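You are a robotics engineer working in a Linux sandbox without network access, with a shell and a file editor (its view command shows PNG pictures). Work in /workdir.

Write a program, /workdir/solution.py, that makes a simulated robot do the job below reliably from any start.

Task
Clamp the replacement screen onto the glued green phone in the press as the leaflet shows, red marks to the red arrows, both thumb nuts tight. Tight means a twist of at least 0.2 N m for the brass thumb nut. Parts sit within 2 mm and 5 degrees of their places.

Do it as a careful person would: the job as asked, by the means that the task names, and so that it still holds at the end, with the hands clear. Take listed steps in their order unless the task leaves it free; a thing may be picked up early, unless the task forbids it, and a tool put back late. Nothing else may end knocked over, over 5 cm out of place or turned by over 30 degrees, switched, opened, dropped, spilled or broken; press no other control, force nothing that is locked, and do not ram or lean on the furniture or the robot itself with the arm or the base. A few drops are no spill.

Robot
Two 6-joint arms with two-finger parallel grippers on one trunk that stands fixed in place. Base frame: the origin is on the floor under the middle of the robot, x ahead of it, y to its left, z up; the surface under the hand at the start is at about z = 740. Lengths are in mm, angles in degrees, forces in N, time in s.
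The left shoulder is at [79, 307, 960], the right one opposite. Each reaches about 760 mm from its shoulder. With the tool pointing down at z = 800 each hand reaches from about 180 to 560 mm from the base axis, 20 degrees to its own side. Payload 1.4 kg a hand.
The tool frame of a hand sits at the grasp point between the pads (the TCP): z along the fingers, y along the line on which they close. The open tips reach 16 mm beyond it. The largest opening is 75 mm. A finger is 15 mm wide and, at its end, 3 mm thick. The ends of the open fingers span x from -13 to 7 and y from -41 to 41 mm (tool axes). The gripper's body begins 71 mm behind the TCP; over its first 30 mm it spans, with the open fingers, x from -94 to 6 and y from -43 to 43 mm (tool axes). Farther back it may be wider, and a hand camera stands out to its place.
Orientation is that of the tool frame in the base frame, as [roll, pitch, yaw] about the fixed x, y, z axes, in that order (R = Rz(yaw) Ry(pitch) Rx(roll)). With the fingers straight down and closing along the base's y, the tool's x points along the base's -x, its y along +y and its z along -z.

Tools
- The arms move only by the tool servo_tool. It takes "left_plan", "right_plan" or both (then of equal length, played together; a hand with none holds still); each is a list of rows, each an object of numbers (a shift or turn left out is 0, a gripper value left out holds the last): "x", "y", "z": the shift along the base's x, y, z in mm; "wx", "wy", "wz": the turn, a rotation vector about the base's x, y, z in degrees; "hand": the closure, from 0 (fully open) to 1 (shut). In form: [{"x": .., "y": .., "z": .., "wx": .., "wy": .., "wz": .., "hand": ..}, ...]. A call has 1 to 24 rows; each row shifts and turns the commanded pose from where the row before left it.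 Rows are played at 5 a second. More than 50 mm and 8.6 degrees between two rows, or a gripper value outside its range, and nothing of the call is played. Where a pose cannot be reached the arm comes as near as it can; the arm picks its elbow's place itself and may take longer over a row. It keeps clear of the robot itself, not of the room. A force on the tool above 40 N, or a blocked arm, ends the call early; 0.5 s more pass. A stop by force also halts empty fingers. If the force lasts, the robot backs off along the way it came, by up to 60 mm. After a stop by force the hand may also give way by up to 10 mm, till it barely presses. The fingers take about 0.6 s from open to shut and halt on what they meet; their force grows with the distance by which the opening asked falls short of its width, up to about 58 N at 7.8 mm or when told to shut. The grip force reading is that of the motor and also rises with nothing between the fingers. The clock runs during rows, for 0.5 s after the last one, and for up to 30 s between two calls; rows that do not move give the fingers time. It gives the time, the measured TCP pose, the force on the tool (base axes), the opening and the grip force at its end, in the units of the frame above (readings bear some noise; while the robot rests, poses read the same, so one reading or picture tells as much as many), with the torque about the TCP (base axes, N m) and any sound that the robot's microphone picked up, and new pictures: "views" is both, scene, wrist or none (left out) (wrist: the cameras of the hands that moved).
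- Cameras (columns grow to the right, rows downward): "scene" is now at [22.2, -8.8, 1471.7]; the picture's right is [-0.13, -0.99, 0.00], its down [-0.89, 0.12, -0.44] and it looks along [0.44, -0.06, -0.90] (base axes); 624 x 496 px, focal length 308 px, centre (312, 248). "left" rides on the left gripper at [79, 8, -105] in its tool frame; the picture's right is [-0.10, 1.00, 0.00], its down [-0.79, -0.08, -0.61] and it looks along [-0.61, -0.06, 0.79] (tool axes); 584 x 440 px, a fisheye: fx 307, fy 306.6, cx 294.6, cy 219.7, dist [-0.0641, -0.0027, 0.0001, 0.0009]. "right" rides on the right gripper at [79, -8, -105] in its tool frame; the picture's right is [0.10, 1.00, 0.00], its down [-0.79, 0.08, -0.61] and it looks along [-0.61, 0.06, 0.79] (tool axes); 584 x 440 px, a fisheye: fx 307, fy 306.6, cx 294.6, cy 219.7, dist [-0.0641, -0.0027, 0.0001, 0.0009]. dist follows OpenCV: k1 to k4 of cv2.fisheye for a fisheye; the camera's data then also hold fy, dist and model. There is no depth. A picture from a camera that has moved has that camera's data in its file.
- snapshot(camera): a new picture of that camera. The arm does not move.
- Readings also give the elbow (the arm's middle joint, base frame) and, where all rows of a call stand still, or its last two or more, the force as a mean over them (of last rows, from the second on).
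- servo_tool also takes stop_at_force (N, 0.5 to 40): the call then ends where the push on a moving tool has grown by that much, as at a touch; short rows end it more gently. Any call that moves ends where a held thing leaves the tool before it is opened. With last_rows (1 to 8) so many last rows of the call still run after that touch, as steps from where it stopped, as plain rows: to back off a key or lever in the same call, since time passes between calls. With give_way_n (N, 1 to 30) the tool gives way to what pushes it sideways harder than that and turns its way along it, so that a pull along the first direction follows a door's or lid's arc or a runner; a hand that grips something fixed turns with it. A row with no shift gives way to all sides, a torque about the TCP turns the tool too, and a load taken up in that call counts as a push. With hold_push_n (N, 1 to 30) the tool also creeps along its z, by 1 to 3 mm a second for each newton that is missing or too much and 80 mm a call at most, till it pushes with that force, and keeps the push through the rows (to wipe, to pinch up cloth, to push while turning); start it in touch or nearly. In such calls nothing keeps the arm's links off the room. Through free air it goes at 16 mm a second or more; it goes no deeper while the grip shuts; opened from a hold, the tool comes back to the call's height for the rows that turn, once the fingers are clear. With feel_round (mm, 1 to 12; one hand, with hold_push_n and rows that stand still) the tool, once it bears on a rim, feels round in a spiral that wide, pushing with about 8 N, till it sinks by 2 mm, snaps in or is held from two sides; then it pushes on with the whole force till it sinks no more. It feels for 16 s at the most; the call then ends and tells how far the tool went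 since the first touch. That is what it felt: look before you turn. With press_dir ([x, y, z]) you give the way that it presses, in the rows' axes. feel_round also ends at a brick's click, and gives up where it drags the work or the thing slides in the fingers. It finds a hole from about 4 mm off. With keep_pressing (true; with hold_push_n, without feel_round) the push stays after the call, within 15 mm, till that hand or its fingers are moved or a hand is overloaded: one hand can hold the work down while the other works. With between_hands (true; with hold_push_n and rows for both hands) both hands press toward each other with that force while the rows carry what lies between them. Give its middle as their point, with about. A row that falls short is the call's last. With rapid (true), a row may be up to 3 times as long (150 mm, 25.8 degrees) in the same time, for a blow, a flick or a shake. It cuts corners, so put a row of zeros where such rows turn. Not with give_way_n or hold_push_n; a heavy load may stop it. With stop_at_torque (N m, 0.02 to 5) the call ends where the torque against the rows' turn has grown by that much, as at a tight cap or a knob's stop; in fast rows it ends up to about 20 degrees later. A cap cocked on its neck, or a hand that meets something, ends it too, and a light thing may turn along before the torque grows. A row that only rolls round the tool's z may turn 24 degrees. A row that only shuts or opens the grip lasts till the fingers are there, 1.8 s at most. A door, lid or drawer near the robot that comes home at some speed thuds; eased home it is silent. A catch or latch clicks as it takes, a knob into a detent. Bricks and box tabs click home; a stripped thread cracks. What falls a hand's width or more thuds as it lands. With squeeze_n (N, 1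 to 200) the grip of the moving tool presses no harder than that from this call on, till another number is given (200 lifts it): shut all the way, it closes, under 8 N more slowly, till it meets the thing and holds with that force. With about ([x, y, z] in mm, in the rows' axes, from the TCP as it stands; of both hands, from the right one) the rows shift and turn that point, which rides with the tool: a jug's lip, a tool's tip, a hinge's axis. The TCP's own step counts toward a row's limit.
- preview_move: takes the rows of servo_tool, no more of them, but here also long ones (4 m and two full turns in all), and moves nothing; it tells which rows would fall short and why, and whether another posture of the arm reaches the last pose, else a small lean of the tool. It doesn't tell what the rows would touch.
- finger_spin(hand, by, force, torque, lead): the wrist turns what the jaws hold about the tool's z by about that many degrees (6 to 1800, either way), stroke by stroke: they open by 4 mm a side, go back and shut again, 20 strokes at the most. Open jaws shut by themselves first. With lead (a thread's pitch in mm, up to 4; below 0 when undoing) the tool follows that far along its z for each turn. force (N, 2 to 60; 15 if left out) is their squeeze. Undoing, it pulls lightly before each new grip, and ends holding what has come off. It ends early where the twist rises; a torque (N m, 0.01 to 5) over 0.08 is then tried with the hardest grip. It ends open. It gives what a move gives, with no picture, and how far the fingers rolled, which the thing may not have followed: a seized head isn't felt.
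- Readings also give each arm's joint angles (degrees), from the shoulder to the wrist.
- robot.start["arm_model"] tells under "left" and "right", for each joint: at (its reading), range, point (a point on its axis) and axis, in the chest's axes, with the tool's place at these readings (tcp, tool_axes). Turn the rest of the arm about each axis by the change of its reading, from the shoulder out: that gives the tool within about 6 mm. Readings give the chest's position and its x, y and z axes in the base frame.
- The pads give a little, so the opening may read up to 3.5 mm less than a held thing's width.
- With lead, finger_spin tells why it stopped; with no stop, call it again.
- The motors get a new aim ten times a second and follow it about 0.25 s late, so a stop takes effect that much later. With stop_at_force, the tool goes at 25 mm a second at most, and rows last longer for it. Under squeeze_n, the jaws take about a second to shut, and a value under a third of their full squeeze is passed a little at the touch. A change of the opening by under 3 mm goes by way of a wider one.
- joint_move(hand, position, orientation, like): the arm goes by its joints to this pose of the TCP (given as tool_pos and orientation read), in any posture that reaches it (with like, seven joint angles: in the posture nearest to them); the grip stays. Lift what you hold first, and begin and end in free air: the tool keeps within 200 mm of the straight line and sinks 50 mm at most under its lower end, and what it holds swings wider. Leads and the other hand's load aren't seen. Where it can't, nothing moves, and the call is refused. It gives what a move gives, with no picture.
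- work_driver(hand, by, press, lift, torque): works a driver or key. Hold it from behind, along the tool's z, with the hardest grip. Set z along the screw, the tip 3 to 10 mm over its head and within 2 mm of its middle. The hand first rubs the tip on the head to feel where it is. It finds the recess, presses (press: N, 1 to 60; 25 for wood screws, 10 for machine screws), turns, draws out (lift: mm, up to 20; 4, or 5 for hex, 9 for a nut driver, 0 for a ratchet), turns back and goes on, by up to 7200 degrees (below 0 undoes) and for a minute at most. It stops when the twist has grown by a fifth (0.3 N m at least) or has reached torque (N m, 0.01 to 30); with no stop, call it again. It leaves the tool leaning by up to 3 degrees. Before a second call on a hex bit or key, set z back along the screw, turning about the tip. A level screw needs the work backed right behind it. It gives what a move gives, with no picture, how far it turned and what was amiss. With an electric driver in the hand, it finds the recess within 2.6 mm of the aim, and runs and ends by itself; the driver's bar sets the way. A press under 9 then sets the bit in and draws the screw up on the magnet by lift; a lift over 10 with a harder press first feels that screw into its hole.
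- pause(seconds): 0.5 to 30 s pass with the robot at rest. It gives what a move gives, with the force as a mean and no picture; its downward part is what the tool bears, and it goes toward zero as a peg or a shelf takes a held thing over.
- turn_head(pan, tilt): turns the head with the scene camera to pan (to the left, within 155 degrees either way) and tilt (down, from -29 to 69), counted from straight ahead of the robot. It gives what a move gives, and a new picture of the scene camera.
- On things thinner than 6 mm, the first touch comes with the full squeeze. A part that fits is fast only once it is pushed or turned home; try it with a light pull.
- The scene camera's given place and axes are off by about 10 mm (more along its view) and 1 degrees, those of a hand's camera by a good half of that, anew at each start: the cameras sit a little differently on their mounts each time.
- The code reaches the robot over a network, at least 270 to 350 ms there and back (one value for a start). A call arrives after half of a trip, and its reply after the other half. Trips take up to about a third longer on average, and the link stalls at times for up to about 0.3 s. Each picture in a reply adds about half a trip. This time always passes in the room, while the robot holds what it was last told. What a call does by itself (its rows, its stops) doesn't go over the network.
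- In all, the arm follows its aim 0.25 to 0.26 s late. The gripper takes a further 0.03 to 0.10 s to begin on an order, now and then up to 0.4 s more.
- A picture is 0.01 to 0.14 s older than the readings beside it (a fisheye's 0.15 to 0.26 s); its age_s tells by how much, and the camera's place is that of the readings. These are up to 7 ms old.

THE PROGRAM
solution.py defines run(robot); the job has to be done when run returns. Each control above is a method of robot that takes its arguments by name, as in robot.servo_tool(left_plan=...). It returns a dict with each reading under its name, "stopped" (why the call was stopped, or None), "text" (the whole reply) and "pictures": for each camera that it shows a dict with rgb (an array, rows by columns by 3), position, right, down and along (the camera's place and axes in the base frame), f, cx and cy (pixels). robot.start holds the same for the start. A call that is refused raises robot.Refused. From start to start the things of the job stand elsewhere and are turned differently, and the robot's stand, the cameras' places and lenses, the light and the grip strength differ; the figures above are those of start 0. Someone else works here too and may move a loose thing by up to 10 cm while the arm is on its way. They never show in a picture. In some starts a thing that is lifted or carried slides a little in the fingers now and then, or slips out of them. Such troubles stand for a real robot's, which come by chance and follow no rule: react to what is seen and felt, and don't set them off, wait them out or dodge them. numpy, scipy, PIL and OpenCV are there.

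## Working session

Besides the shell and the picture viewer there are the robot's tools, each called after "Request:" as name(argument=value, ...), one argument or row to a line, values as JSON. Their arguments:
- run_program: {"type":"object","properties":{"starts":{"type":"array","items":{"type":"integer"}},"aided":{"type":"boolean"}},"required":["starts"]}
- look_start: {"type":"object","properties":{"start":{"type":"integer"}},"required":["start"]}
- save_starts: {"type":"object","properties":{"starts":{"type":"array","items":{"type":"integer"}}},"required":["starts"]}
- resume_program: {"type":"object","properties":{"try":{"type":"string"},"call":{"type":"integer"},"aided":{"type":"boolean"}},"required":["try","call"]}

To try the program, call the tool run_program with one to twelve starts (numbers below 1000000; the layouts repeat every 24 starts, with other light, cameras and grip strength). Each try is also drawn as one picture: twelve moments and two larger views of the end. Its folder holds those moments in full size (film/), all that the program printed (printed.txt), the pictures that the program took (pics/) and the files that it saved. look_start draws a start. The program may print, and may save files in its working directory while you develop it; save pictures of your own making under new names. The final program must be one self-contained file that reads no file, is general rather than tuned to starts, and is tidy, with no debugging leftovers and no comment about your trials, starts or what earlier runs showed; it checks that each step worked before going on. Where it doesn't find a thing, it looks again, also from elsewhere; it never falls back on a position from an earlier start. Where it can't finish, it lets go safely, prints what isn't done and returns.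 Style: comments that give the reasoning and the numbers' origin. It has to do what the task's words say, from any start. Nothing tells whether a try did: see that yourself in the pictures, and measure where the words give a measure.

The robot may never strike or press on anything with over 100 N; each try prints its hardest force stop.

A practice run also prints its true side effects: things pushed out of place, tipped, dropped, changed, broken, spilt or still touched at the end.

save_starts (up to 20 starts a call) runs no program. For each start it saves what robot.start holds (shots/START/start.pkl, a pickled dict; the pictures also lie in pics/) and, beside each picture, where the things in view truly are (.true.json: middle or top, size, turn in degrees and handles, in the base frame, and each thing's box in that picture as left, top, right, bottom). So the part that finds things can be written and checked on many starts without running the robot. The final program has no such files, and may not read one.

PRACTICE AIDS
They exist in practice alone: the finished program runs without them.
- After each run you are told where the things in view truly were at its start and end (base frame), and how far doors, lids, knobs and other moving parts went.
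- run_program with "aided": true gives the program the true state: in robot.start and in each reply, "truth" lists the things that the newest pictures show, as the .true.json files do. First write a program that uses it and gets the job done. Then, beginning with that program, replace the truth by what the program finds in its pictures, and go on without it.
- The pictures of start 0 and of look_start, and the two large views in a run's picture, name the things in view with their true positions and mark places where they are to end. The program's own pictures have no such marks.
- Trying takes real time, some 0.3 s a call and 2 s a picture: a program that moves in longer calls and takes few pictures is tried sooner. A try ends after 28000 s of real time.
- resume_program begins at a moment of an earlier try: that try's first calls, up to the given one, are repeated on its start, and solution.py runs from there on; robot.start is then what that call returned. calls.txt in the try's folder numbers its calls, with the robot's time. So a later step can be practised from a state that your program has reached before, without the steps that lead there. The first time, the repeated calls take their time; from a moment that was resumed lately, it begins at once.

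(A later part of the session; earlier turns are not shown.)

```bash
cd /workdir && cat src/40_arm.py
```

```text
# ---------------------------------------------------------------- the arms
# Joints in this program's order: azimuth, shoulder, elbow, wrist pitch, wrist swing, roll.
# Link lengths and ranges are those of robot.start['arm_model'], the ranges less a margin.

UPPER_ARM, FOREARM, WRIST, HAND = 264.0, np.array([-60, 0, 245]), 74.0, np.array([44, 0, 166.3])
JOINT_LIMITS = np.array([140, 115, 165, 86.5, 80, 117])
FINGERTIP = np.array([1, 0, 15.4])      # middle of the flat tips, 11 mm long, in the tool frame
CLEAR = PRESS_TOP + STUD_TOP + 26       # a nut just set on stands 7 mm over its stud; the arm sags by 10
# Friction lets each joint trail its aim by about this much (degrees), going up and going down.
LAG_UP, LAG_DOWN = np.array([(.17, .65, .35, .2, .35, .35), (-.17, -.95, -.3, -.35, -.35, -.35)])


def pinch(place, depth, yaw, tilt=0.0, lean=0.0):
    """The tool pose in which the fingertips' lowest corner is `depth` under a pose's origin. With no
    yaw the camera is on its -x side; tilt lowers the camera; lean raises one finger over the other."""
    middle = place @ shift(z=5.5 * np.sin(np.radians(tilt)) - depth)
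    return middle @ turn('z', yaw) @ turn('x', lean) @ turn('y', 180 - tilt) @ shift(*-FINGERTIP)


def over(tool, height):
    return shift(z=height) @ tool


def aloft(tool):
    """A tool pose, raised so that the fingers and what they hold clear the studs."""
    return over(tool, max(0, CLEAR - carry(tool, FINGERTIP)[2]))


class Arm:
    """One arm. `joints` are the motors' readings; `offsets` is what the pictures say must be added
    to them to get the true posture; `anchor` shifts the result so that both arms and the scene camera
    agree on where the press is. Moves are queued as rows; Body.play sends them."""

    def __init__(self, name, start):
        self.name, self.side = name, 1 if name == 'left' else -1
        self.root, self.anchor = shift(60, 300 * self.side, start['chest position'][2]), np.eye(4)
        self.rows = []
        # The shape in the fingers, its pose in the tool frame, and where it lay.
        self.load = self.held = self.taken_from = None
        # Six joint offsets (degrees) and x, y and yaw of the thing last watched, with their covariance.
        self.belief, self.doubt, self.watched = np.zeros(9), np.diag([1, 1, 2, 4, 4, 4, 1, 1, 1.]), None
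        self.read(start)
        self.aim, self.last_learned = self.joints, self.joints
        self.mount = inv(self.tool) @ Picture(start['pictures'][name]).camera

    offsets = property(lambda self: self.belief[:6])
    foot = property(lambda self: self.anchor @ self.root)
    tool = property(lambda self: self.true_tool(self.joints))
    tips = property(lambda self: self.tool @ shift(*FINGERTIP))
    camera = property(lambda self: self.tool @ self.mount)

    def read(self, reply):
        a = reply[self.name + '_joint angles']
        q = np.array([-self.side * a[0], a[1], a[3], a[4], self.side * (90 - a[5]), -self.side * a[6]])
        # The angles come in tenths of a degree, nearly 1 mm at the tool; its place is read finer.
        rest = reply[self.name + '_tool_pos'] - self.tool_at(q)[:3, 3]
        self.joints = self.goal = q + np.linalg.pinv(slopes_of(lambda q: self.tool_at(q)[:3, 3], q)) @ rest
        self.opening = reply[self.name + '_gripper_width']
        self.force, self.torque = np.array(reply[self.name + '_force']), np.array(reply[self.name + '_torque'])

    def tool_at(self, q):
        return (self.root @ turn('z', q[0]) @ shift(20) @ turn('y', q[1]) @ shift(z=UPPER_ARM)
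                @ turn('y', q[2]) @ shift(*FOREARM) @ turn('y', q[3]) @ shift(z=WRIST)
                @ turn('x', q[4]) @ turn('z', q[5]) @ shift(*HAND))

    def true_tool(self, q):
        return self.anchor @ self.tool_at(q + self.offsets)

    def solve(self, tool):
        """The readings at which the tool truly has this pose, and the arm's length to spare (mm)."""
        hand = inv(self.foot) @ tool @ shift(*-HAND)
        azimuth = np.degrees(np.arctan2(hand[1, 3], hand[0, 3]))
        hand = shift(-20) @ turn('z', -azimuth) @ hand
        pitch, swing = np.degrees([np.arctan2(hand[0, 2], hand[2, 2]) % (2 * np.pi), np.arcsin(-hand[1, 2])])
        roll = yaw_of(turn('x', -swing) @ turn('y', -pitch) @ hand)
        out, _, up = hand[:3, 3] - turn('y', pitch)[:3, 2] * WRIST
        span, forearm = np.hypot(out, up), np.linalg.norm(FOREARM)
        # The elbow is never quite straightened: what is too far is only pointed at.
        bend = np.arccos(np.clip((span ** 2 - UPPER_ARM ** 2 - forearm ** 2) / (2 * UPPER_ARM * forearm), -1, .988))
        shoulder = np.degrees(np.arctan2(out, up) - np.arctan2(np.sin(bend), UPPER_ARM / forearm + np.cos(bend)))
        elbow = np.degrees(bend - np.arctan2(FOREARM[0], FOREARM[2]))
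        q = np.array([azimuth, shoulder, elbow, pitch - shoulder - elbow, swing, roll])
        return q - self.offsets, UPPER_ARM + forearm - span

    def reaches(self, *tools, margin=4):
        """Whether the hand gets to all these poses and over them, with so many mm of arm to spare."""
        postures = map(self.solve, [*tools, *map(aloft, tools)])
        return all(spare > margin and (np.abs(q) < JOINT_LIMITS).all() for q, spare in postures)

    def bearing(self, place):
        return direction(self.foot, place)

    def go(self, tool, pace=1.0):
        """Queues a move by the joints. pace: the share of the longest row that is allowed."""
        goal, spare = self.solve(tool)
        if spare < -15 or (np.abs(goal) > JOINT_LIMITS + 6).any():
            raise Trouble(f'the {self.name} hand cannot reach {tool[:3, 3].round()}')
        return self.go_joints(np.clip(goal, -JOINT_LIMITS, JOINT_LIMITS), pace)

    def rise(self):
        """Straight up, gently at first."""
        tool = self.true_tool(self.goal)
        if carry(tool, FINGERTIP)[2] < CLEAR - 14:
            self.go(over(tool, 12), .2)
        return self.go(aloft(tool))

    def travel(self, tool):
        """Up, across and down to a pose."""
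        self.rise().go(aloft(tool), .99)
        return self.go(tool, .3) if carry(tool, FINGERTIP)[2] < CLEAR else self

    def go_joints(self, goal, pace=1.0):
        # Each joint is aimed beyond its goal by its lag. In small moves one that has stuck with
        # more than that keeps the excess, and one that is to stay keeps what it has.
        gap, lag = goal - self.goal, self.aim - self.goal
        if np.abs(gap).max() > 3:
            lag = np.clip(lag, LAG_DOWN, LAG_UP)
        lag = np.select([gap > .04, gap < -.04], [np.maximum(lag, LAG_UP), np.minimum(lag, LAG_DOWN)], lag)
        self.goal = goal
        return self.aim_at(np.clip(goal + lag, -JOINT_LIMITS - .8, JOINT_LIMITS + .8), pace)

    def aim_at(self, aim, pace):
        for count in itertools.count(1):
            ahead = np.linspace(1, 0, count + 1) ** (1 if pace >= 1 else 1.7)   # slow moves ease out
            tools = [self.tool_at(aim + share * (self.aim - aim)) for share in ahead]
            steps = np.array([np.r_[b[:3, 3] - a[:3, 3], to_step(b @ inv(a))[3:]] for a, b in zip(tools, tools[1:])])
            if (np.linalg.norm(steps.reshape(-1, 2, 3), axis=2) < np.array([49, 8.5]) * pace).all():
                break
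        self.rows += [dict(zip(('x', 'y', 'z', 'wx', 'wy', 'wz'), step.tolist())) for step in steps]
        self.aim = aim
        return self

    def slacken(self):
        """Takes back what the aim lies beyond the place where the arm is held."""
        return self.aim_at(self.joints, .3)

    def wait(self, rows=1):
        self.rows += [{} for _ in range(rows)]
        return self

    def open_to(self, width, rows=1):
        """Queues an opening (mm) and so many rows for the fingers to get there."""
        self.rows.append({'hand': float(np.clip(1 - width / 75, 0, 1))})
        return self.wait(rows - 1)

    def grips(self, width):
        """Whether shut fingers have halted on a thing that wide; the pads give by up to 3.5 mm."""
        return width - 3.5 < self.opening < width + 3

    def covers(self):
        """The fingers and the gripper's body, as point clouds in the camera's frame."""
        finger = np.r_[finger_shape(self.opening).points[:64], [(-55, self.opening / 2, -67)]]
        body = np.array(outline(box(-94, 6, -50, 50), 'dark', -66, spacing=10))[:, :3]
        return [carry(inv(self.mount), cloud)
                for cloud in (finger, finger * (1, -1, 1), np.r_[body, body - (0, 0, 50)])]

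    def find_mount(self, picture):
        """The camera sits some millimetres off its given place; its view of the fingers tells where."""
        fingers, given = finger_shape(self.opening), inv(self.mount)
        into_tool = step_map(self.mount)
        spread = into_tool @ np.diag(np.square([4, 4, 10, .3, .3, .3])) @ into_tool.T
        fits = [picture.fit(fingers, shift(x, y, z) @ given, given, spread, reaches=(10, 6, 3, 2))
                for x in (-8, 0, 8) for y in (-8, 0, 8) for z in (-14, 0, 14)]
        best = max(fits, key=lambda fit: fit.hits)
        return picture.fit(fingers, best.seen, given, spread)

    def learn(self, shape, fit, height):
        """A Kalman step: a thing at rest lies level at a known height and stays where it is."""
        def miss(belief):
            seen = self.tool_at(self.joints + belief[:6]) @ self.mount @ fit.seen
            return to_step(inv(flat(*belief[6:8], height, belief[8])) @ seen)

        # The links bend with the posture: about 0.3 degrees between far ones.
        travel = np.linalg.norm((self.joints - self.last_learned) * (.3, 1, 1, 1, 1, .3))
        self.doubt[:6, :6] += np.eye(6) * min(travel / 60, 1) * .3 ** 2
        self.last_learned = self.joints
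        for anew in (shape is not self.watched, True):
            belief, doubt = self.belief.copy(), self.doubt.copy()
            if anew:
                where = inv(self.anchor) @ self.camera @ fit.seen
                belief[6:] = *where[:2, 3], yaw_of(where)
                doubt[6:], doubt[:, 6:] = 0, 0
                doubt[6:, 6:] = np.eye(3) * 1e4
            slopes, off = slopes_of(miss, belief), miss(belief)
            # Noise: half a pixel on the edges, 0.08 degrees of play in the gears, and the sizes' errors.
            noise = (np.linalg.inv(fit.information * 4 + np.eye(6) * 1e-4)
                     + slopes[:, :6] @ slopes[:, :6].T * .08 ** 2 + np.diag(np.square([.3, .3, .5, .3, .3, .15])))
            weight = np.linalg.inv(slopes @ doubt @ slopes.T + noise)
            if off @ weight @ off < 30:     # else the thing has moved, or is not lying as thought
                gain = doubt @ slopes.T @ weight
                self.belief, self.doubt, self.watched = belief - gain @ off, doubt - gain @ slopes @ doubt, shape
                return


class Body:
    """The robot: sends the arms' rows and keeps their readings up to date."""

    def __init__(self, robot):
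        self.robot = robot
        self.arms = self.left, self.right = Arm('left', robot.start), Arm('right', robot.start)

    def take(self, reply):
        for arm in self.arms:
            arm.read(reply)
        return reply

    def play(self, **options):
        """Plays what is queued, both arms at once."""
        count = max(len(arm.rows) for arm in self.arms)
        plans = {arm: arm.wait(count - len(arm.rows)).rows for arm in self.arms if arm.rows}
        for arm in plans:
            arm.rows = []
        for first in range(0, count, 24):
            rows = {arm.name + '_plan': plan[first:first + 24] for arm, plan in plans.items()}
            reply = self.take(self.robot.servo_tool(**rows, **options))
            if reply['stopped'] or 'out of reach' in reply['text']:
                for arm in plans:
                    self.retake_aim(arm)
                raise Trouble(f"a move ended early ({reply['stopped'] or 'out of reach'})")

    def retake_aim(self, arm):
        """Rows count from the commanded pose, which a stop leaves unknown; joint_move sets it anew."""
        arm.aim, tool = arm.joints, arm.tool_at(arm.joints)
        angles = Rotation.from_matrix(tool[:3, :3]).as_euler('xyz', degrees=True)
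        try:
            self.take(self.robot.joint_move(hand=arm.name, position=tool[:3, 3].tolist(), orientation=angles.tolist()))
        except self.robot.Refused:
            pass        # the reading is within a few millimetres of it, which settle makes up for

    def settle(self, arm, tool, sideways=1.5, height=1.5, tries=6):
        """Corrects the aim, in free air, till the fingertips are within so many mm of a pose's."""
        def off(q):     # a turn about the vertical counts by what it does 60 mm away, a tilt by 20
            now = arm.true_tool(q)
            return np.r_[carry(now, FINGERTIP) - carry(tool, FINGERTIP), to_step(now @ inv(tool))[3:] * (.35, .35, 1)]

        self.play()
        for _ in range(tries):
            error = off(arm.joints)
            good = np.abs(error) < (sideways, sideways, height, height, height, sideways)
            if good.all():
                return
            slopes = slopes_of(off, arm.joints)
            if good[2:5].all() and np.abs(error).max() < 3.5:
                # The large joints stick and slip by millimetres, so the last bit is left to the wrist.
                slopes[:, :3], slopes[2:5] = 0, 0
            step = np.linalg.solve(slopes.T @ slopes + .1 * np.eye(6), slopes.T @ error)
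            arm.go_joints(arm.joints - step).wait()
            self.play()

    def picture(self, camera):
        return Picture(self.robot.snapshot(camera=camera)['pictures'][camera])
```

```bash
cd /workdir && cat src/50_job.py
```

```text
# ---------------------------------------------------------------- finding and handling things

# Per part: the board it waits on and how far up that board (mm); its top over the press's when in
# place; how far it slides down brackets or studs; how far the fingertips reach down its side; the
# height over its place at which it is let go; the squeeze (N). The fingertips reach below the thin
# screen and have to stay over the phone's rim, so the screen is let go a little higher.
Part = namedtuple('Part', 'board row top guide depth gap squeeze')
PARTS = {PHONE: Part(GREY_BOARD, -46, 7, 4, 5.5, .5, 30),
         SCREEN: Part(GREY_BOARD, 50, 7.5, 0, 3.3, 3.8, 20),
         PAD: Part(BLACK_BOARD, -4, 13, 0, 4.6, 2, 20),
         PLATE: Part(BLACK_BOARD, 84, PLATE_TOP, STUD_TOP - 13, 6.3, 1, 40)}
NUT_DEPTH = 8.0                         # of the fingertips, down a nut's knurled head, 10.5 mm high
NUT_SLIDE = 9.0                         # of a nut down its stud, before the thread takes
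NUT_LEAD = 1.0                          # of the M6 thread, per turn
FREE = (10, 10, 10, 4, 4, 4)            # how far (mm, degrees) a fit may stray when nothing is known,
LYING = (10, 10, .3, .4, .4, 4)         # when the thing's plane is known,
UPRIGHT = (10, 10, .1, .1, .1, .1)      # for a stud,
GRIPPED = (6, .15, 6, 3, 8, 3)          # and when it sits between the pads


class Bench(Body):
    """Knows where things are, and picks them up and sets them down."""

    def __init__(self, robot):
        super().__init__(robot)
        self.places = {}                # the last known pose of the press, the boards and the parts
        self.nuts = []                  # the poses of the nuts that lie loose
        self.stack = {}                 # the parts in the press, with their poses in its frame
        self.on_stud = {}               # per arm whose stud has its nut: the degrees that it has been turned
        self.pulled = {}                # how far each board has been shifted
        self.setbacks = 0               # after each, first looks are taken from another place

    def park(self, *arms):
        """Beside the boards, where the scene camera sees past the arms."""
        for arm in arms:
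            spot = arm.anchor @ shift(250, 470 * arm.side, 880)
            arm.rise().go(pinch(spot, 0, arm.bearing(spot))).wait()

    def stud(self, arm):
        """The top of the stud on an arm's side."""
        studs = [self.places[PRESS] @ shift(x, 0, STUD_TOP) for x in (-STUD_X, STUD_X)]
        return shift(*max(studs, key=lambda stud: stud[1, 3] * arm.side)[:3, 3])

    def nut_top(self, arm):
        """How far the nut on an arm's stud stands over that stud."""
        return max(-NUT_SLIDE - self.on_stud[arm] / 360 * NUT_LEAD, PLATE_TOP - STUD_TOP) + NUT_HEIGHT

    def other(self, arm):
        return self.left if arm is self.right else self.right

    def arm_for(self, place):
        return min(self.arms, key=lambda arm: apart(arm.foot, place))

    def ground(self, place):
        """The height of the table, or of what covers it there."""
        tops = [(shape, self.places[shape]) for shape in (GREY_BOARD, BLACK_BOARD, PRESS)]
        tops += [(shape, self.places[PRESS] @ seat) for shape, seat in self.stack.items()]
        return max([top[2, 3] for shape, top in tops if outside(hull_of(shape.at(top)), place) < 4], default=TABLE)

    def survey(self):
        """Finds all that lies loose with the scene camera, from other head poses if need be."""
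        for pan, tilt in np.roll([(0, 58), (-12, 54), (12, 62)], -self.setbacks, 0).tolist():
            picture = Picture(self.take(self.robot.turn_head(pan=pan, tilt=tilt))['pictures']['scene'])
            missing = self.find_things(picture)
            if not missing:
                return
        raise Trouble(f'the {missing.name} is nowhere to be seen')

    def find_things(self, picture):
        """Notes the places of the things in a scene picture; gives the first that isn't there."""
        camera = picture.camera

        def find(shape, middle, height, reach, least):
            plane = inv(camera) @ shift(*middle[:2, 3], height)
            _, seen = picture.search(shape, plane, reach, np.arange(-180, 180, 5), 2.5)
            score, seen = picture.search(shape, seen, (8, 8), np.arange(-3, 4), 1.5, (.97, .985, 1, 1.015, 1.03))
            seen[:3, 3] *= (height - camera[2, 3]) / (camera[2, :3] @ seen[:3, 3])
            where = level(camera @ seen, height)
            if shape not in (PRESS, PHONE, SCREEN) and where[1, 0] > 0:     # both ends are alike
                where = where @ turn('z', 180)
            if score > least:
                self.places[shape] = where
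            return score > least

        if not find(PRESS, shift(500), PRESS_TOP, (280, 400), .25):
            return PRESS
        loose = [shape for shape in PARTS if shape not in self.stack]
        for shape in loose:
            board = PARTS[shape].board
            # A part that is needed later may lie hidden under one that has slipped out of the fingers.
            if not find(shape, shift(500), RIB_TOP + shape.height, (280, 600), .25):
                if shape is loose[0] or shape not in self.places:
                    return shape
            if not find(board, self.places.get(board, self.places[shape]), BOARD_TOP, (130, 130), .4):
                return board
        covers = [shape.at(inv(camera) @ self.places[shape]) for shape in loose]
        covers += [NUT.at(inv(camera) @ over(self.stud(arm), self.nut_top(arm))) for arm in self.on_stud]
        spots = [camera @ seen for _, seen in picture.nut_spots(inv(camera) @ shift(500, 0, TABLE + 13), (320, 600), covers)]
        spots = [spot for spot in spots if apart(self.arm_for(spot).foot, spot) < 740 and abs(spot[1, 3]) < 580]
        self.nuts = []
        for spot in spots[:2 - len(self.on_stud)]:      # it lies on the highest thing in its line of sight
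            tops = np.array([PRESS_TOP + PLATE_TOP, PRESS_TOP, BOARD_TOP, TABLE]) + NUT_HEIGHT
            places = [shift(*on_plane(shift(z=top - 2), camera, spot), top) for top in tops]
            self.nuts.append(next(nut for nut in places if self.ground(nut) > nut[2, 3] - NUT_HEIGHT - 2))
        return NUT if len(self.nuts) + len(self.on_stud) < 2 else None

    def vantage(self, arm, tool):
        """The pose for a first look at a thing, varied with each setback."""
        varied = tool @ shift(*[(0, 0, 0), (10, 20, -10), (10, -20, -10), (20, 0, -25)][self.setbacks % 4])
        return aloft(varied if arm.reaches(varied) else tool)

    def look(self, arm):
        """Plays what is queued and takes the hand's picture, once the arm has come to rest."""
        if arm.rows:
            arm.wait()
        self.play()
        return self.picture(arm.name)

    def see(self, arm, picture, shape, guess, reach=6, stray=FREE, covers=()):
        """Fits a thing that lies within `reach` mm of the guess in a hand's picture."""
        covers = arm.covers() + [carry(inv(arm.camera), cloud) for cloud in covers]
        expected, wide, metal = inv(arm.camera) @ guess, reach > 10, shape in (NUT, NUT_TOP, STUD)
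        yaws = (0,) if metal else np.arange(-12, 13, 3) if wide else (-3, -1.5, 0, 1.5, 3)
        eye = inv(expected)[:3, 3]
        pattern = nut_shape(eye[:2] / eye[2] * NUT_HEAD) if shape is NUT else shape

        def search(*scales):
            return picture.search(pattern, expected, (reach, reach), yaws, 1.5 if wide else .8, scales, covers)[1]

        starts, passes = [search(1)], [(5, 4, 3, 2, 2)] + [(10, 7, 5, 4, 3, 2, 2)] * wide
        if wide and stray is FREE:      # it may lie higher, lower or aslant
            starts += [search(.92, .96), search(1.04, 1.08, 1.14)]
            starts += [starts[0] @ turn(axis, by) for axis in 'xy' for by in (-12, 12)]
        fit = max((picture.fit(shape, start, expected if stray is GRIPPED else start, np.diag(np.square(stray)), covers, reaches)
                   for start in starts for reaches in passes), key=lambda fit: fit.hits)
        self.note(arm, picture, shape, guess, fit, 0)  #DEV
        if fit.share < (.4 if metal or shape is PLATE_RIM else .55) or fit.hits < .15 * len(shape.points):
            raise Trouble(f'the {shape.name} is not where it was expected')
        return fit

    def see_press(self, arm, picture, reach=6, covers=()):
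        press = self.places[PRESS]
        covers = [arm.load.at(arm.tool @ arm.held)] if arm.load else list(covers)
        if PLATE in self.stack:         # it hides the brackets, and gives the place less exactly
            covers += [NUT.at(over(self.stud(side), self.nut_top(side))) for side in self.on_stud if reach <= 10]
            fit = self.see(arm, picture, PLATE_RIM, over(press, PLATE_TOP), max(reach, 25), LYING, covers)
            seen = fit.seen @ shift(z=-PLATE_TOP)
        else:
            covers += [shape.at(press @ seat) for shape, seat in self.stack.items() if reach <= 10]
            fit = self.see(arm, picture, PRESS, press, reach, covers=covers)
            arm.learn(PRESS, fit, PRESS_TOP)
            seen = fit.seen
        self.agree(arm, arm.camera @ seen)
        return arm.camera @ seen

    def agree(self, arm, press):
        """An arm's own idea of a place is off by up to 15 mm, so it is tied to the press."""
        arm.anchor = shift(*(self.places[PRESS] - press)[:2, 3]) @ arm.anchor
        self.places[PRESS] = flat(*self.places[PRESS][:3, 3], yaw_of(press))

    def see_part(self, arm, picture, shape, guess, reach):
        """The pose of a loose part. One that lies flat on its ribs also tells the arm its posture."""
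        fit = self.see(arm, picture, shape, guess, reach)
        where = arm.camera @ fit.seen
        if abs(where[2, 3] - shape.height - RIB_TOP) < 4 and tilt_of(where) < 3 and self.ground(where) == BOARD_TOP:
            arm.learn(shape, fit, RIB_TOP + shape.height)
            return level(arm.camera @ fit.seen)
        return level(where) if tilt_of(where) < 2 else where

    def see_nut(self, arm, picture, guess, reach, shape=NUT):
        fit = self.see(arm, picture, shape, flat(*guess[:3, 3], direction(arm.camera, guess)), reach, LYING)
        return shift(*(arm.camera @ fit.seen)[:2, 3], guess[2, 3])

    def see_load(self, arm, picture, reach=6):
        """Measures how the held thing sits in the fingers."""
        guess = arm.tool @ shift(y=-arm.held[1, 3]) @ arm.held
        # A nut is too small to show its distance.
        shape, stray = (NUT_TOP, LYING) if arm.load is NUT else (arm.load, GRIPPED)
        arm.held = arm.mount @ self.see(arm, picture, shape, guess, reach, stray).seen

    def grasp(self, arm, tool, shape, where, squeeze):
        """Closes the fingers on a thing, from just above it, and lifts it."""
        self.settle(arm.go(tool, .15).wait(), tool, 2, .7 if shape is SCREEN else 1)
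        arm.open_to(0, 3)
        self.play(squeeze_n=squeeze)
        if not arm.grips(shape.width):
            raise Trouble(f'the fingers shut to {arm.opening:.0f} mm, not on the {shape.name}')
        arm.load, arm.held, arm.taken_from = shape, inv(arm.tool) @ where, where
        arm.rise()

    def let_go(self, arm):
        arm.open_to(arm.opening + 20, 3).rise()
        arm.load = None

    def grip_on(self, arm, shape, where, tilt):
        """A tool pose across a part's middle, camera to the arm's own side; None if out of reach."""
        options = itertools.product((0, 3, -3, 6, -6, 9, -9, 12, -12), (0, 1.5, -1.5, 3, -3))
        for twist, lean in sorted(options, key=lambda option: abs(option[0]) + 3 * abs(option[1])):
            tool = pinch(where, PARTS[shape].depth, 90 - 90 * arm.side + twist, tilt, lean)
            if arm.reaches(tool):
                return tool

    def reach_out(self, arm, depth, *places):
        """The least outward tilt with which a hand gets to all these places."""
        for tilt in range(0, 52, 3):
            if arm.reaches(*[pinch(place, depth, arm.bearing(place), tilt) for place in places], margin=10 - tilt / 7):
                return tilt
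        return np.inf

    def pick_nut(self, arm, nut, tilt):
        """Picks up a loose nut, with the tool tilted outward by at least that much."""
        where = nut
        arm.open_to(45)
        for above, reach in ((60, 45), (18, 8)):
            tilt = max(tilt, self.reach_out(arm, NUT_DEPTH, where))
            if tilt == np.inf:
                raise Trouble('a nut lies out of reach')
            tool = over(pinch(where, NUT_DEPTH, arm.bearing(where), tilt), above)
            arm.travel(self.vantage(arm, tool)) if reach > 10 else arm.go(tool, .5)
            where = self.see_nut(arm, self.look(arm), where, reach)
        where = where @ turn('z', arm.bearing(where))
        self.grasp(arm, pinch(where, NUT_DEPTH, 0, tilt), NUT, where, 50)
        self.nuts = [other for other in self.nuts if other is not nut]

    def set_down(self, arm, place):
        """Lays the held thing on the table, a board or its ribs."""
        tool = place @ inv(arm.held)
        self.settle(arm.travel(over(tool, 12)).go(over(tool, .5), .1).wait(), over(tool, .5), 3, 1.5, 3)
        self.let_go(arm)
        self.play()

    def shelve_nut(self, nut):
        """Moves a nut that is in the way, or far out, to the free front of the black board."""
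        board = self.places[BLACK_BOARD]
        arm, others = self.arm_for(board), [other for other in self.nuts if other is not nut]
        spots = [shift(*carry(board, (x, y, NUT_HEIGHT))) for x, y in ((0, -85), (-80, -70), (80, -70))]
        spot = next(spot for spot in spots if all(apart(spot, other) > 50 for other in others))
        self.pick_nut(arm, nut, self.reach_out(arm, NUT_DEPTH, spot))
        self.set_down(arm, self.facing(arm, spot))
        self.nuts.append(spot)

    def facing(self, arm, place):
        """A pose for the held nut at a place, turned so that the tool points away from the arm's foot."""
        return place @ turn('z', arm.bearing(place) - yaw_of(inv(arm.held)) - 180)

    def clear_way(self, *clouds):
        """Takes the loose nuts out of the area that these point clouds span."""
        for nut in list(self.nuts):
            if self.ground(nut) == TABLE and outside(hull_of(*clouds), nut) < NUT_RADIUS + 12:
                self.shelve_nut(nut)

    def drag(self, arms, move):
        """Shifts what these hands grip, and lets go. Gives the shift that was made."""
        starts, way = {arm: arm.tool for arm in arms}, move[:2, 3]
        asked = made = np.zeros(2)
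        # A hand that trails far, or has to push with twice what the loaded press takes, has met something.
        while (way - made) @ way > 3 * np.linalg.norm(way) and np.linalg.norm(asked - made) < 55:
            asked = asked + (way - made) * min(.6, 9 / np.linalg.norm(way - made))
            for arm in arms:
                aim = arm.solve(shift(*asked) @ starts[arm])[0]
                aim[3:5] += (arm.aim - arm.joints)[3:5]     # the wrist yields by 5 mm a newton, which is made up for
                arm.aim_at(np.clip(aim, -JOINT_LIMITS, JOINT_LIMITS), 1)
            self.play()
            made = np.mean([(arm.tool - starts[arm])[:2, 3] for arm in arms], 0)
            print('drag', way, asked, made, [arm.force for arm in arms], [round((arm.tool - starts[arm])[2, 3]) for arm in arms])  #DEV
            if max(np.linalg.norm(arm.force[:2]) for arm in arms) > 22:
                break
        for arm in arms:        # unloaded first, or the hands would jump when they open
            arm.slacken().wait()
        self.play()
        made = np.mean([(arm.tool - starts[arm])[:2, 3] for arm in arms], 0)
        for arm in arms:
            arm.slacken().open_to(45, 3).rise()
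        self.play()
        return shift(*made)
```

```bash
cd /workdir && cat src/60_steps.py src/70_run.py
```

```text
# ---------------------------------------------------------------- the job

# The twist (N m) that a nut must resist beyond the arm's own friction: twice the 0.2 that is asked,
# since that friction scatters by up to 0.1. The hardest grip holds up to about 0.8.
TIGHT = .42


class Job(Bench):
    def __init__(self, robot):
        super().__init__(robot)
        self.home = None                # where the press stood at first
        self.friction = {arm: [] for arm in self.arms}      # the twists read while the nuts ran free
        self.clamped = False

    def work(self):
        """Does whatever is still to do, from a fresh look at the bench."""
        self.free_hands()
        self.orient()
        for shape in PARTS:
            if shape not in self.stack:
                self.lay(shape)
        for arm in (self.right, self.left):
            if arm not in self.on_stud:
                self.put_nut_on(arm)
        if not self.clamped:
            self.clamp()
        self.tidy_up()

    def undone(self):
        steps = [f'the {shape.name} is not in the press' for shape in PARTS if shape not in self.stack]
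        steps += [f'the {arm.name} stud has no nut' for arm in self.arms if arm not in self.on_stud]
        return steps + ['the press or a board is not back in its place' if self.clamped else 'the nuts are not tight']

    def free_hands(self):
        """What is still held goes back to where it was taken from."""
        self.play()
        for arm in self.arms:
            if arm.load and arm.grips(arm.load.width):
                self.set_down(arm, arm.taken_from)
            elif arm.load or arm.opening < 70:
                self.let_go(arm)
        self.park(*self.arms)
        self.play()

    def orient(self):
        """Finds the things, and tunes both hands' cameras on their fingers and on the press."""
        self.survey()
        if self.home is None:
            self.home = self.places[PRESS]
            for arm in self.arms:
                pictures = Picture(self.robot.start['pictures'][arm.name]), self.picture(arm.name)
                arm.mount = inv(max(map(arm.find_mount, pictures), key=lambda fit: fit.hits).seen)
        for arm in self.arms:
            arm.open_to(75).travel(self.vantage(arm, self.on_stud_pose(arm, -55)))
        for arm in self.arms:
            self.see_press(arm, self.look(arm), 85)

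    # -------- the press is drawn to where both arms can work on it, and pushed back at the end

    def on_stud_pose(self, arm, depth, *others):
        stud = self.stud(arm)
        tilt = self.reach_out(arm, depth, stud, *others) + 3
        if tilt == np.inf:
            raise Trouble('the press stands out of reach')
        # Upright hands stay parallel, since their bodies would meet beyond the studs.
        return pinch(stud, depth, arm.bearing(stud) * min(1, tilt / 30), tilt)

    def slide_press(self, goal):
        """Both hands take the press by its studs, or by the nuts on them."""
        move, top = shift(*(goal - self.places[PRESS])[:2, 3]), max([PARTS[shape].top for shape in self.stack], default=0)

        def tool(arm):
            depth = NUT_DEPTH - self.nut_top(arm) if arm in self.on_stud else min(20, STUD_TOP - top - 3)
            return self.on_stud_pose(arm, depth, move @ self.stud(arm))

        for arm in self.arms:
            arm.open_to(45).travel(aloft(tool(arm)))
        tools = {}
        for arm in self.arms:       # each hand goes by its own view of the press
            self.see_press(arm, self.look(arm), 30)
            tools[arm] = tool(arm)
        for arm in self.arms:
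            arm.travel(tools[arm]).wait()
        for arm in self.arms:
            self.settle(arm, tools[arm], 2, 2)
        for arm in self.arms:
            arm.open_to(0, 4)
        self.play(squeeze_n=200 if self.stack else 35)
        if not all(arm.grips(NUT.width if arm in self.on_stud else 6) for arm in self.arms):
            raise Trouble('a hand has missed its stud')
        self.places[PRESS] = self.drag(self.arms, move) @ self.places[PRESS]
        for arm in self.arms:
            self.see_press(arm, self.look(arm), 15)
        if apart(self.places[PRESS], goal) > 15:
            raise Trouble('the press has not come along')

    def tidy_up(self):
        """What was drawn near goes back, to within 2 or 3 cm of where it stood."""
        away = (self.places[PRESS] - self.home)[:2, 3]
        if np.linalg.norm(away) > 38:
            self.slide_press(shift(*away * 20 / np.linalg.norm(away)) @ self.home)
        for board, move in list(self.pulled.items()):
            if apart(move, np.eye(4)) > 30:
                self.park(self.other(self.arm_for(self.places[board])))
                self.slide_board(board, inv(move))
        self.park(*self.arms)
        self.play()

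    def work_tilt(self, press, margin):
        """The least tilt with which both hands lay parts into a press that stands there, if they
        also reach straight down onto their nuts; else None."""
        studs = {arm: shift(*(press @ inv(self.places[PRESS]) @ self.stud(arm))[:3, 3]) for arm in self.arms}
        if all(arm.reaches(pinch(stud, 0, arm.bearing(stud)), margin=margin) for arm, stud in studs.items()):
            for tilt in (8, 12, 16, 20):
                if all(arm.reaches(pinch(press, 0, 90 - 90 * arm.side, tilt), margin=margin) for arm in self.arms):
                    return tilt

    def draw_press_near(self):
        press = self.places[PRESS]
        if (self.work_tilt(press, 0 if self.stack else 8) or 99) <= 16:
            return
        boards = [hull_of(board.at(self.places[board]), board.at(self.pull_for(shape) @ self.places[board]))
                  for shape, board in ((SCREEN, GREY_BOARD), (PLATE, BLACK_BOARD))]
        # The table is known to go on as far as the nearest thing on it.
        nearest = min([board[:, 0, 0].min() for board in boards] + [nut[0, 3] for nut in self.nuts])
        options = []
        for x, y in itertools.product(np.arange(max(nearest + 15, 370), 500, 10), range(-100, 101, 10)):
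            spot = flat(x, y, PRESS_TOP, yaw_of(self.home))
            tilt = self.work_tilt(spot, 12)
            if tilt:
                way = hull_of(PRESS.at(press), *[PRESS.at(shift(y=aside) @ spot) for aside in (-15, 15)])
                overlap = sum(cv2.intersectConvexConvex(way, board)[0] for board in boards)
                options.append((apart(press, spot) + 6 * tilt + overlap / 5, spot))
        if not options:
            raise Trouble('there is no room for the press within reach')
        spot = min(options, key=lambda option: option[0])[1]
        self.park(*self.arms)
        self.clear_way(PRESS.at(press), PRESS.at(spot))
        self.slide_press(spot)

    # -------- the parts

    def pull_for(self, shape):
        """The shift toward its arm that brings a loose part within reach."""
        where = self.places[shape]
        arm = self.arm_for(self.places[PARTS[shape].board])
        if shape not in self.stack:
            way = (arm.foot - where)[:2, 3] / apart(arm.foot, where)
            for length in range(0, 150, 5):
                if self.grip_on(arm, shape, shift(*way * length) @ where, 12) is not None:
                    return shift(*way * (length + 15 if length else 0))
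        return np.eye(4)

    def slide_board(self, board, move):
        """Shifts a board by a rib of its front row, which is free by then."""
        where = self.places[board]
        arm = self.arm_for(where)
        row = min(part.row for part in PARTS.values() if part.board is board)
        rib = min((flat(x, row, RIB_TOP - BOARD_TOP, 90) for x in (-RIB_X, RIB_X)), key=lambda rib: apart(where @ rib, arm.foot))
        tilt = self.reach_out(arm, 5, *[shift(*(place @ rib)[:3, 3]) for place in (where, move @ where)]) + 3
        arm.open_to(45).travel(aloft(pinch(where @ rib, 5, 0, tilt)))
        fit = self.see(arm, self.look(arm), board, where, 30, LYING)
        where = level(arm.camera @ fit.seen, BOARD_TOP)
        tool = pinch(where @ rib, 5.5, 0, tilt)
        self.settle(arm.open_to(30).travel(over(tool, 12)).go(tool, .15).wait(), tool, 3, 1)
        arm.open_to(0, 3)
        self.play(squeeze_n=30)
        if not arm.grips(RIB_WIDTH):
            raise Trouble(f'the fingers have missed the rib of the {board.name}')
        move, area = self.drag([arm], move), hull_of(board.at(where))
        self.pulled[board] = move @ self.pulled.get(board, np.eye(4))
        self.places[board] = where
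        self.places = {shape: move @ place if outside(area, place) < 0 else place for shape, place in self.places.items()}
        self.nuts = [move @ nut if nut[2, 3] > TABLE + NUT_HEIGHT and outside(area, nut) < 20 else nut for nut in self.nuts]

    def pick_part(self, arm, shape, tilt):
        where = self.places[shape]
        arm.open_to(75)
        for above, reach in ((60, 45), (14, 6)):
            tool = self.grip_on(arm, shape, where, tilt)
            if tool is None:
                return False
            arm.travel(self.vantage(arm, over(tool, above))) if reach > 10 else arm.go(over(tool, above), .5)
            self.places[shape] = where = self.see_part(arm, self.look(arm), shape, where, reach)
        tool = self.grip_on(arm, shape, where, tilt)
        if tool is not None:
            self.grasp(arm, tool, shape, where, PARTS[shape].squeeze)
        return tool is not None

    def check_load(self, arm, picture):
        """Close over the phone the screen's dark rim is lost, so it is fitted only if its marks have moved."""
        if arm.load is SCREEN:
            marks = arm.mount @ self.see(arm, picture, SCREEN_MARKS, arm.tool @ arm.held, 6, LYING).seen
            if np.linalg.norm(carry(marks, (-54, 0, 0)) - carry(arm.held, (-54, 0, 0))) < .5:
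                return
        self.see_load(arm, picture)

    def seat(self, shape):
        """A part's place in the press's frame. The screen goes where the phone has come to lie."""
        return level(self.stack[PHONE] if shape is SCREEN else np.eye(4), PARTS[shape].top)

    def place_part(self, arm, shape):
        part, seat = PARTS[shape], self.seat(shape)

        def tool(above):
            return over(self.places[PRESS] @ seat @ inv(arm.held), above)

        def misfit(reach=6):
            picture = self.look(arm)
            self.see_load(arm, picture, 12) if reach > 6 else self.check_load(arm, picture)
            return inv(self.see_press(arm, picture, reach) @ seat) @ arm.tool @ arm.held

        def worst(off):     # how far the part's ends lie aside
            return max(apart(off @ shift(x), shift(x)) for x in (-shape.length / 2, shape.length / 2))

        def is_in(off):
            return shape.at(off)[:, 2].max() < part.guide - 1.5

        hover, inside = part.guide + 2.5 if part.guide else part.gap, max(part.guide - 6, 0)
        arm.travel(aloft(tool(hover + 15)))
        misfit(10 if shape is PLATE else 30)
        arm.go(tool(hover + 8), .3)
        misfit()
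        arm.go(tool(hover), .1).wait()
        for attempt in range(10):
            self.settle(arm, tool(hover), .4, 1.5 if part.guide else 1)
            off = misfit()
            print('misfit', to_step(off), worst(off), arm.force)  #DEV
            if worst(off) > .7 + .05 * attempt:
                continue
            if not part.guide:
                break
            self.settle(arm.go(tool(inside), .05).wait(), tool(inside), 3, 2, 1)
            off = misfit()
            print('lowered', to_step(off), shape.at(off)[:, 2].max(), arm.force)  #DEV
            if is_in(off):
                self.settle(arm.go(tool(part.gap), .1).wait(), tool(part.gap), 3, 1.5, 3)
                break
            arm.go(tool(hover + 3)).go(tool(hover), .05).wait()
        else:
            raise Trouble(f'the {shape.name} could not be lined up')
        self.let_go(arm)

    def inspect(self, arm, shape):
        """Whether a part sits within 2 mm and 5 degrees of its place; if so it joins the stack."""
        picture, seat = self.look(arm), self.seat(shape)
        press = self.see_press(arm, picture, covers=[shape.at(self.places[PRESS] @ seat)])
        fit = self.see(arm, picture, *((SCREEN_MARKS, press @ seat, 8, LYING) if shape is SCREEN else (shape, press @ seat, 8)))
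        off = inv(press @ seat) @ arm.camera @ fit.seen
        print('RESULT', shape.name, to_step(off))  #DEV
        if apart(off, np.eye(4)) < 2 and off[2, 3] < 2 and max(tilt_of(off), abs(yaw_of(off))) < 5:
            self.stack[shape] = seat @ level(off, 0)
        return shape in self.stack

    def lay(self, shape):
        board = PARTS[shape].board
        arm = self.arm_for(self.places[board])
        self.draw_press_near()
        self.park(self.other(arm))
        tilt = next((tilt for tilt in (8, 12, 16) if arm.reaches(pinch(self.places[PRESS], 0, 90 - 90 * arm.side, tilt), margin=8)), 20)
        if apart(self.places[shape], self.places[PRESS]) < 8:       # left there by an earlier attempt
            arm.open_to(75).travel(aloft(pinch(self.places[PRESS], 0, 90 - 90 * arm.side, tilt)))
            if self.inspect(arm, shape):
                return
        for _ in range(3):
            if self.pick_part(arm, shape, tilt):
                self.place_part(arm, shape)
                if not self.inspect(arm, shape):
                    raise Trouble(f'the {shape.name} has not settled in its place')
                return
            move = self.pull_for(shape)
            self.clear_way(board.at(self.places[board]), board.at(move @ self.places[board]))
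            self.slide_board(board, move)
        raise Trouble(f'the {shape.name} lies out of reach')

    # -------- the nuts

    def put_nut_on(self, side):
        """Sets a loose nut on the stud on one arm's side."""
        self.draw_press_near()
        stud = self.stud(side)

        def easiest():
            return min(((self.reach_out(arm, NUT_DEPTH, nut, stud), apart(nut, stud), arm, nut)
                        for arm in self.arms for nut in self.nuts), key=lambda way: (way[0], way[2] is not side, way[1]))

        if easiest()[0] > 25:
            self.park(self.left)
            self.shelve_nut(easiest()[3])
        tilt, _, arm, nut = easiest()
        self.park(self.other(arm))
        self.pick_nut(arm, nut, tilt)
        self.slip_nut_on(arm, side)
        self.let_go(arm)
        self.see_nut(arm, self.look(arm), over(self.stud(side), NUT_HEIGHT - NUT_SLIDE), 6, NUT_TOP)
        self.on_stud[side] = 0

    def see_stud(self, arm, picture, side):
        """The shift from where a stud is thought to stand out of the plate to where it is seen."""
        hole = over(self.stud(side), PLATE_TOP - STUD_TOP)
        edge = hole @ turn('z', direction(arm.camera, hole) - 90) @ shift(y=-4)
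        seen = arm.camera @ self.see(arm, picture, STUD, edge @ turn('x', 90), 8, UPRIGHT).seen
        return edge[:2, :2] @ on_plane(edge, arm.camera, seen)

    def slip_nut_on(self, arm, side):
        """One camera can't tell a higher nut from a farther one. But a nut that has missed rests on the
        stud's tip, at a known height, and then the picture shows by how much it has missed."""
        def tool(above):
            return self.facing(arm, shift(*aim, NUT_HEIGHT + above) @ self.stud(side)) @ inv(arm.held)

        def look():
            picture = self.look(arm)
            self.see_load(arm, picture)
            self.see_press(arm, picture)
            return picture

        def nut_if(above):      # where the nut is beside the stud, if it is that high
            return on_plane(over(self.stud(side), NUT_HEIGHT + above), arm.camera, arm.tool @ arm.held) - stud

        aim = (0, 0)
        arm.travel(tool(20))
        aim = stud = self.see_stud(arm, look(), side)
        # The stud's tapered tip forgives a millimetre; later tries are spread by that much.
        for spread in [(0, 0)] * 3 + [*circle(0, 0, .8, 4), *circle(0, 0, 1.6, 5)]:
            self.settle(arm.go(tool(4), .2).wait(), tool(4), .5, 2)
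            hover = arm.joints
            arm.go(tool(-NUT_SLIDE - 2), .06)
            look()
            sunk = (tool(0) - arm.tool)[2, 3]
            print('hop', sunk, nut_if(0), nut_if(-NUT_SLIDE), arm.force)  #DEV
            if sunk > 6 and np.linalg.norm(nut_if(-NUT_SLIDE)) < .35 * np.linalg.norm(nut_if(0) - nut_if(-NUT_SLIDE)):
                return
            missed = nut_if(0) / max(1, np.linalg.norm(nut_if(0)) / 8)      # farther off, it has slid beside
            aim = aim + (arm.true_tool(hover) - tool(4))[:2, 3] - .8 * missed + spread
            arm.go_joints(hover, .2)
        raise Trouble('a nut would not go onto its stud')

    def on_nut(self, arm, yaw):
        """The upright tool pose on the nut of an arm's stud, turned that far from the wrist's middle."""
        return pinch(self.stud(arm), NUT_DEPTH - self.nut_top(arm), arm.bearing(self.stud(arm)) + yaw)

    def go_to_nut(self, arm):
        self.park(self.other(arm))
        self.play()
        nut = over(self.stud(arm), self.nut_top(arm))
        arm.open_to(45).travel(aloft(self.on_nut(arm, 90 - 25 * (self.setbacks % 3))))
        arm.anchor = shift(*(nut - self.see_nut(arm, self.look(arm), nut, 25, NUT_TOP))[:2, 3]) @ arm.anchor
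        arm.travel(self.on_nut(arm, 90))

    def swing(self, arm, end, step):
        """Turns the tool about the stud. The wrist's roll axis is 44 mm off the fingers, so all joints move."""
        start = wrap(yaw_of(arm.true_tool(arm.goal)) - yaw_of(self.on_nut(arm, 0)))
        for yaw in np.linspace(start, end, int(abs(end - start) / step) + 2)[1:]:
            arm.go(self.on_nut(arm, yaw), 3)
        arm.wait()
        self.play(rapid=True)

    def grip_nut(self, arm, squeeze):
        self.swing(arm, 90, 23)
        self.settle(arm, self.on_nut(arm, 90), 2.5, 2.5, 3)
        arm.open_to(0, 2)
        self.play(squeeze_n=squeeze)
        if not arm.grips(NUT.width):
            raise Trouble('the fingers have missed a nut on its stud')

    def spin_nut(self, arm, turns):
        """Runs a free nut down, half a turn at a time, till it has made so many in all."""
        if self.on_stud[arm] < 360 * turns:
            self.go_to_nut(arm)
        while self.on_stud[arm] < 360 * turns:
            self.grip_nut(arm, 20)
            self.swing(arm, -90, 15.5)
            print('spin', arm.name, arm.torque[2], round((arm.aim - arm.joints)[5], 1), arm.force, arm.opening)  #DEV
            self.friction[arm].append(arm.torque[2])
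            self.on_stud[arm] += 180
            arm.slacken().open_to(45, 2)

    def tighten_nut(self, arm, most):
        """Turns a nut on by so many degrees at most. Gives those it took to be tight, else infinity."""
        self.go_to_nut(arm)
        self.grip_nut(arm, 200)
        turned = twist = 0
        while turned < most and twist < TIGHT:
            # On the plate the twist grows by about 0.01 N m a degree.
            turned = min(most, turned + (6 if turned < 12 or twist > TIGHT / 2 else 12))
            self.swing(arm, 90 - turned, 7)
            twist = arm.torque[2] - np.median(self.friction[arm])
            print(' %d:%.2f/%.1f' % (turned, twist, (arm.aim - arm.joints)[5]), end='')  #DEV
        self.on_stud[arm] += turned
        print(' turns %.2f' % (self.on_stud[arm] / 360), arm.name, arm.force, arm.opening)  #DEV
        arm.slacken().open_to(45, 2)
        return turned if twist >= TIGHT else np.inf

    def clamp(self):
        """The nuts meet the plate after about six turns. They come down by turns, in ever smaller
        steps: one that is far ahead tips the plate, and under such leverage the nuts creep loose."""
        self.draw_press_near()
        for arm, turns in ((self.left, 4.5), (self.right, 5), (self.left, 5.5), (self.right, 5.5)):
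            self.spin_nut(arm, turns)
        took = {arm: np.inf for arm in self.arms}
        for arm in [self.right, self.left] * 10:
            if took[arm] == np.inf or took[self.other(arm)] < np.inf:       # a tight nut waits for the other
                took[arm] = self.tighten_nut(arm, max(90, 5.9 * 360 - self.on_stud[arm]))
            # Done only when both, after a while on their own, prove to be tight still.
            if max(took.values()) <= 18:
                self.clamped = True
                return
        raise Trouble('the nuts do not stay tight')


def run(robot):
    job = Job(robot)
    while job.setbacks < 10:
        try:
            job.work()
            print('The screen is clamped onto the phone and both nuts are tight.')
            return
        except (Trouble, robot.Refused) as trouble:
            print(f'Looking again, since {trouble}.')
            job.setbacks += 1
    try:
        job.free_hands()
    except (Trouble, robot.Refused) as trouble:
        print(f'The hands may not be clear, since {trouble}.')
    print(f"Not done: {'; '.join(job.undone())}.")
```

```bash
cd /workdir && cat dev/build.sh dev/e20.py dev/tb.sh dev/l2.sh dev/sub.py dev/ov.py; ls src dev runs | head -150
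```

```text
#!/bin/bash
# build.sh [state.pkl] : dev build
cd /workdir
(for f in src/[1-8]*.py; do cat $f; echo; done; cat dev/dbg.py; [ -n "$1" ] && python dev/mkstate.py $1; cat dev/${2:-e20}.py) > solution.py
python -m py_compile solution.py && python -m pyflakes solution.py 2>/dev/null | head
_run=run
_work=Job.work
def _w(self):
    import traceback,sys
    if 'STATE' in globals() and self.home is None: restore(self,STATE)
    try: _work(self)
    except Trouble as t: print('TROUBLE call',_N[0],t,'|',' '.join(f.name for f in traceback.extract_tb(sys.exc_info()[2]) if len(f.name)>2));_TR.append(str(t));self.setbacks+=10*(_TR.count(str(t))>=3);raise
Job.work=_w;_TR=[]
def run(robot):
    def body(r):
        _run(r);r.snapshot(camera='scene');print('END',r.last['clock'],'calls',_N[0])
    logged(body)(robot)
    print(_TR,[l for l in open('log.txt') if l.startswith(('The screen is','Not done','END'))])
#!/bin/bash
# tb.sh RUN pattern before [nth] [after]: log lines before the nth match
f=$(ls -d /workdir/runs/$1)/log.txt
n=$(grep -n -- "$2" $f | sed -n "${4:-1}p" | cut -d: -f1)
a=$((n-$3)); [ $a -lt 1 ] && a=1
sed -n "${a},$((n+${5:-0}))p" $f | grep -v "^Looking" | sed 's/ off \[.*//; s/score [0-9.]* //; s/ at \[[^]]*\]//; s/  */ /g; s/array//g; s/\[ /[/g' | { if [ -n "$T" ]; then cat; else grep -v TRUTH; fi; } | cut -c1-${W:-200}
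#!/bin/bash
sed 's/ off \[.*//; s/score [0-9.]* //; s/ at \[[^]]*\]//; s/  */ /g; s/phone.*; plate/plate/; s/; grey[^;]*//; s/; black[^;]*//; s/; carton[^;]*//' /workdir/runs/$1*/log.txt | cut -c1-330
def sub(f,a,b):
    f='/workdir/'+f;s=open(f).read();assert s.count(a)==1,(f,a,s.count(a));open(f,'w').write(s.replace(a,b))
def cut(f,a,b,new):
    f='/workdir/'+f;s=open(f).read();i=s.index(a);k=s.index(b,i+1) if b else len(s);open(f,'w').write(s[:i]+new+s[k:])
# usage: ov.py run scale cols crop|- overlay(0/1) n n n
import sys,os
sys.path.insert(0,'/workdir/dev')
from lib import *
def load_run(run):
    d=glob.glob(f'/workdir/runs/{run}')[0];L=pickle.load(open(d+'/log.pkl','rb'))
    return d,L
def load_pic(d,L,n):
    if os.path.exists(f'{d}/p{n}.pkl'): return Picture(pickle.load(open(f'{d}/p{n}.pkl','rb')))
    if os.path.exists(f'{d}/order.pkl'):
        order=pickle.load(open(f'{d}/order.pkl','rb'));files=[f for f in sorted(glob.glob(d+'/pics/*.png'),key=lambda f:int(os.path.basename(f).split('_')[0])) if '/000_' not in f]
        f=files[order.index(n)-len(order)]
    else:
        ns=sorted({e['n'] for e in L});files=[f for f in sorted(glob.glob(d+'/pics/*.png')) if '/000_' not in f and 'scene' not in f][2:]
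        f=files[ns.index(n)]
    j=json.load(open(f[:-3]+'json'));j['rgb']=cv2.imread(f)[:,:,::-1]
    return Picture(j)
SH={v.name:v for v in list(globals().values()) if isinstance(v,Shape)}
if __name__=='__main__':
    d,L=load_run(sys.argv[1]);sc=int(sys.argv[2]);crop=None if sys.argv[4]=='-' else list(map(int,sys.argv[4].split(',')))
    ims=[]
    for n in map(int,sys.argv[6:]):
        p=load_pic(d,L,n)
        im=np.ascontiguousarray(draw(p,[(SH[e['shape']],e['seen']) for e in L if e['n']==n and sys.argv[5]=='1' and e['shape'] in SH],sc,crop));cv2.putText(im,str(n),(3,16),0,.6,(0,255,0),2);ims.append(im)
    H=max(i.shape[0] for i in ims);W=max(i.shape[1] for i in ims)
    tile([cv2.copyMakeBorder(i,0,H-i.shape[0],0,W-i.shape[1],0) for i in ims],int(sys.argv[3]))
dev:
a1.py
a10.py
a11.py
a12.py
a13.py
a14.py
a15.py
a16.py
a17.py
a18.py
a19.py
a2.py
a20.py
a21.py
a22.py
a23.py
a24.py
a25.py
a3.py
a4.py
a5.py
a6.py
a7.py
a8.py
a9.py
ba.py
base.py
build.sh
dbg.py
e1.py
e10.py
e11.py
e12.py
e13.py
e14.py
e2.py
e20.py
e21.py
e22.py
e3.py
e4.py
e5.py
e6.py
e7.py
e8.py
e9.py
ed1.py
ed2.py
ed3.py
ed4.py
ed5.py
ed6.py
k1.py
k2.py
k3.py
kin.py
l2.sh
lg.sh
lib.py
mkstate.py
mont.py
ov.py
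p30.py
p31.py
p32.py
p33.py
p34.py
p35.py
p36.py
p37.py
p38.py
p39.py
p40.py
press0.pkl
show.py
sub.py
surveys.pkl
tb.sh
vis0.py
vis1.py

runs:
002_start1
004_start0
005_start0
006_start0
007_start0
008_start0
008_start3
009_start1
009_start9
010_start0
010_start7
011_start0
012_start0
013_start0
014_start0
015_start0
016_start24
016_start25
016_start26
016_start27
016_start28
016_start29
016_start30
016_start31
016_start32
016_start33
016_start34
016_start35
017_start36
017_start37
017_start38
017_start39
017_start40
017_start41
017_start42
017_start43
017_start44
017_start45
017_start46
017_start47
018_start0
018_start1
018_start2
018_start6
019_start0
019_start1
019_start2
019_start6
020_start0
020_start1
020_start7
021_start7
022_start7
023_start7
024_start7
025_start7
026_start7
027_start7
028_start7
029_start7
030_start7
031_start7
032_start7
033_start7
034_start7
035_start0
035_start1
```

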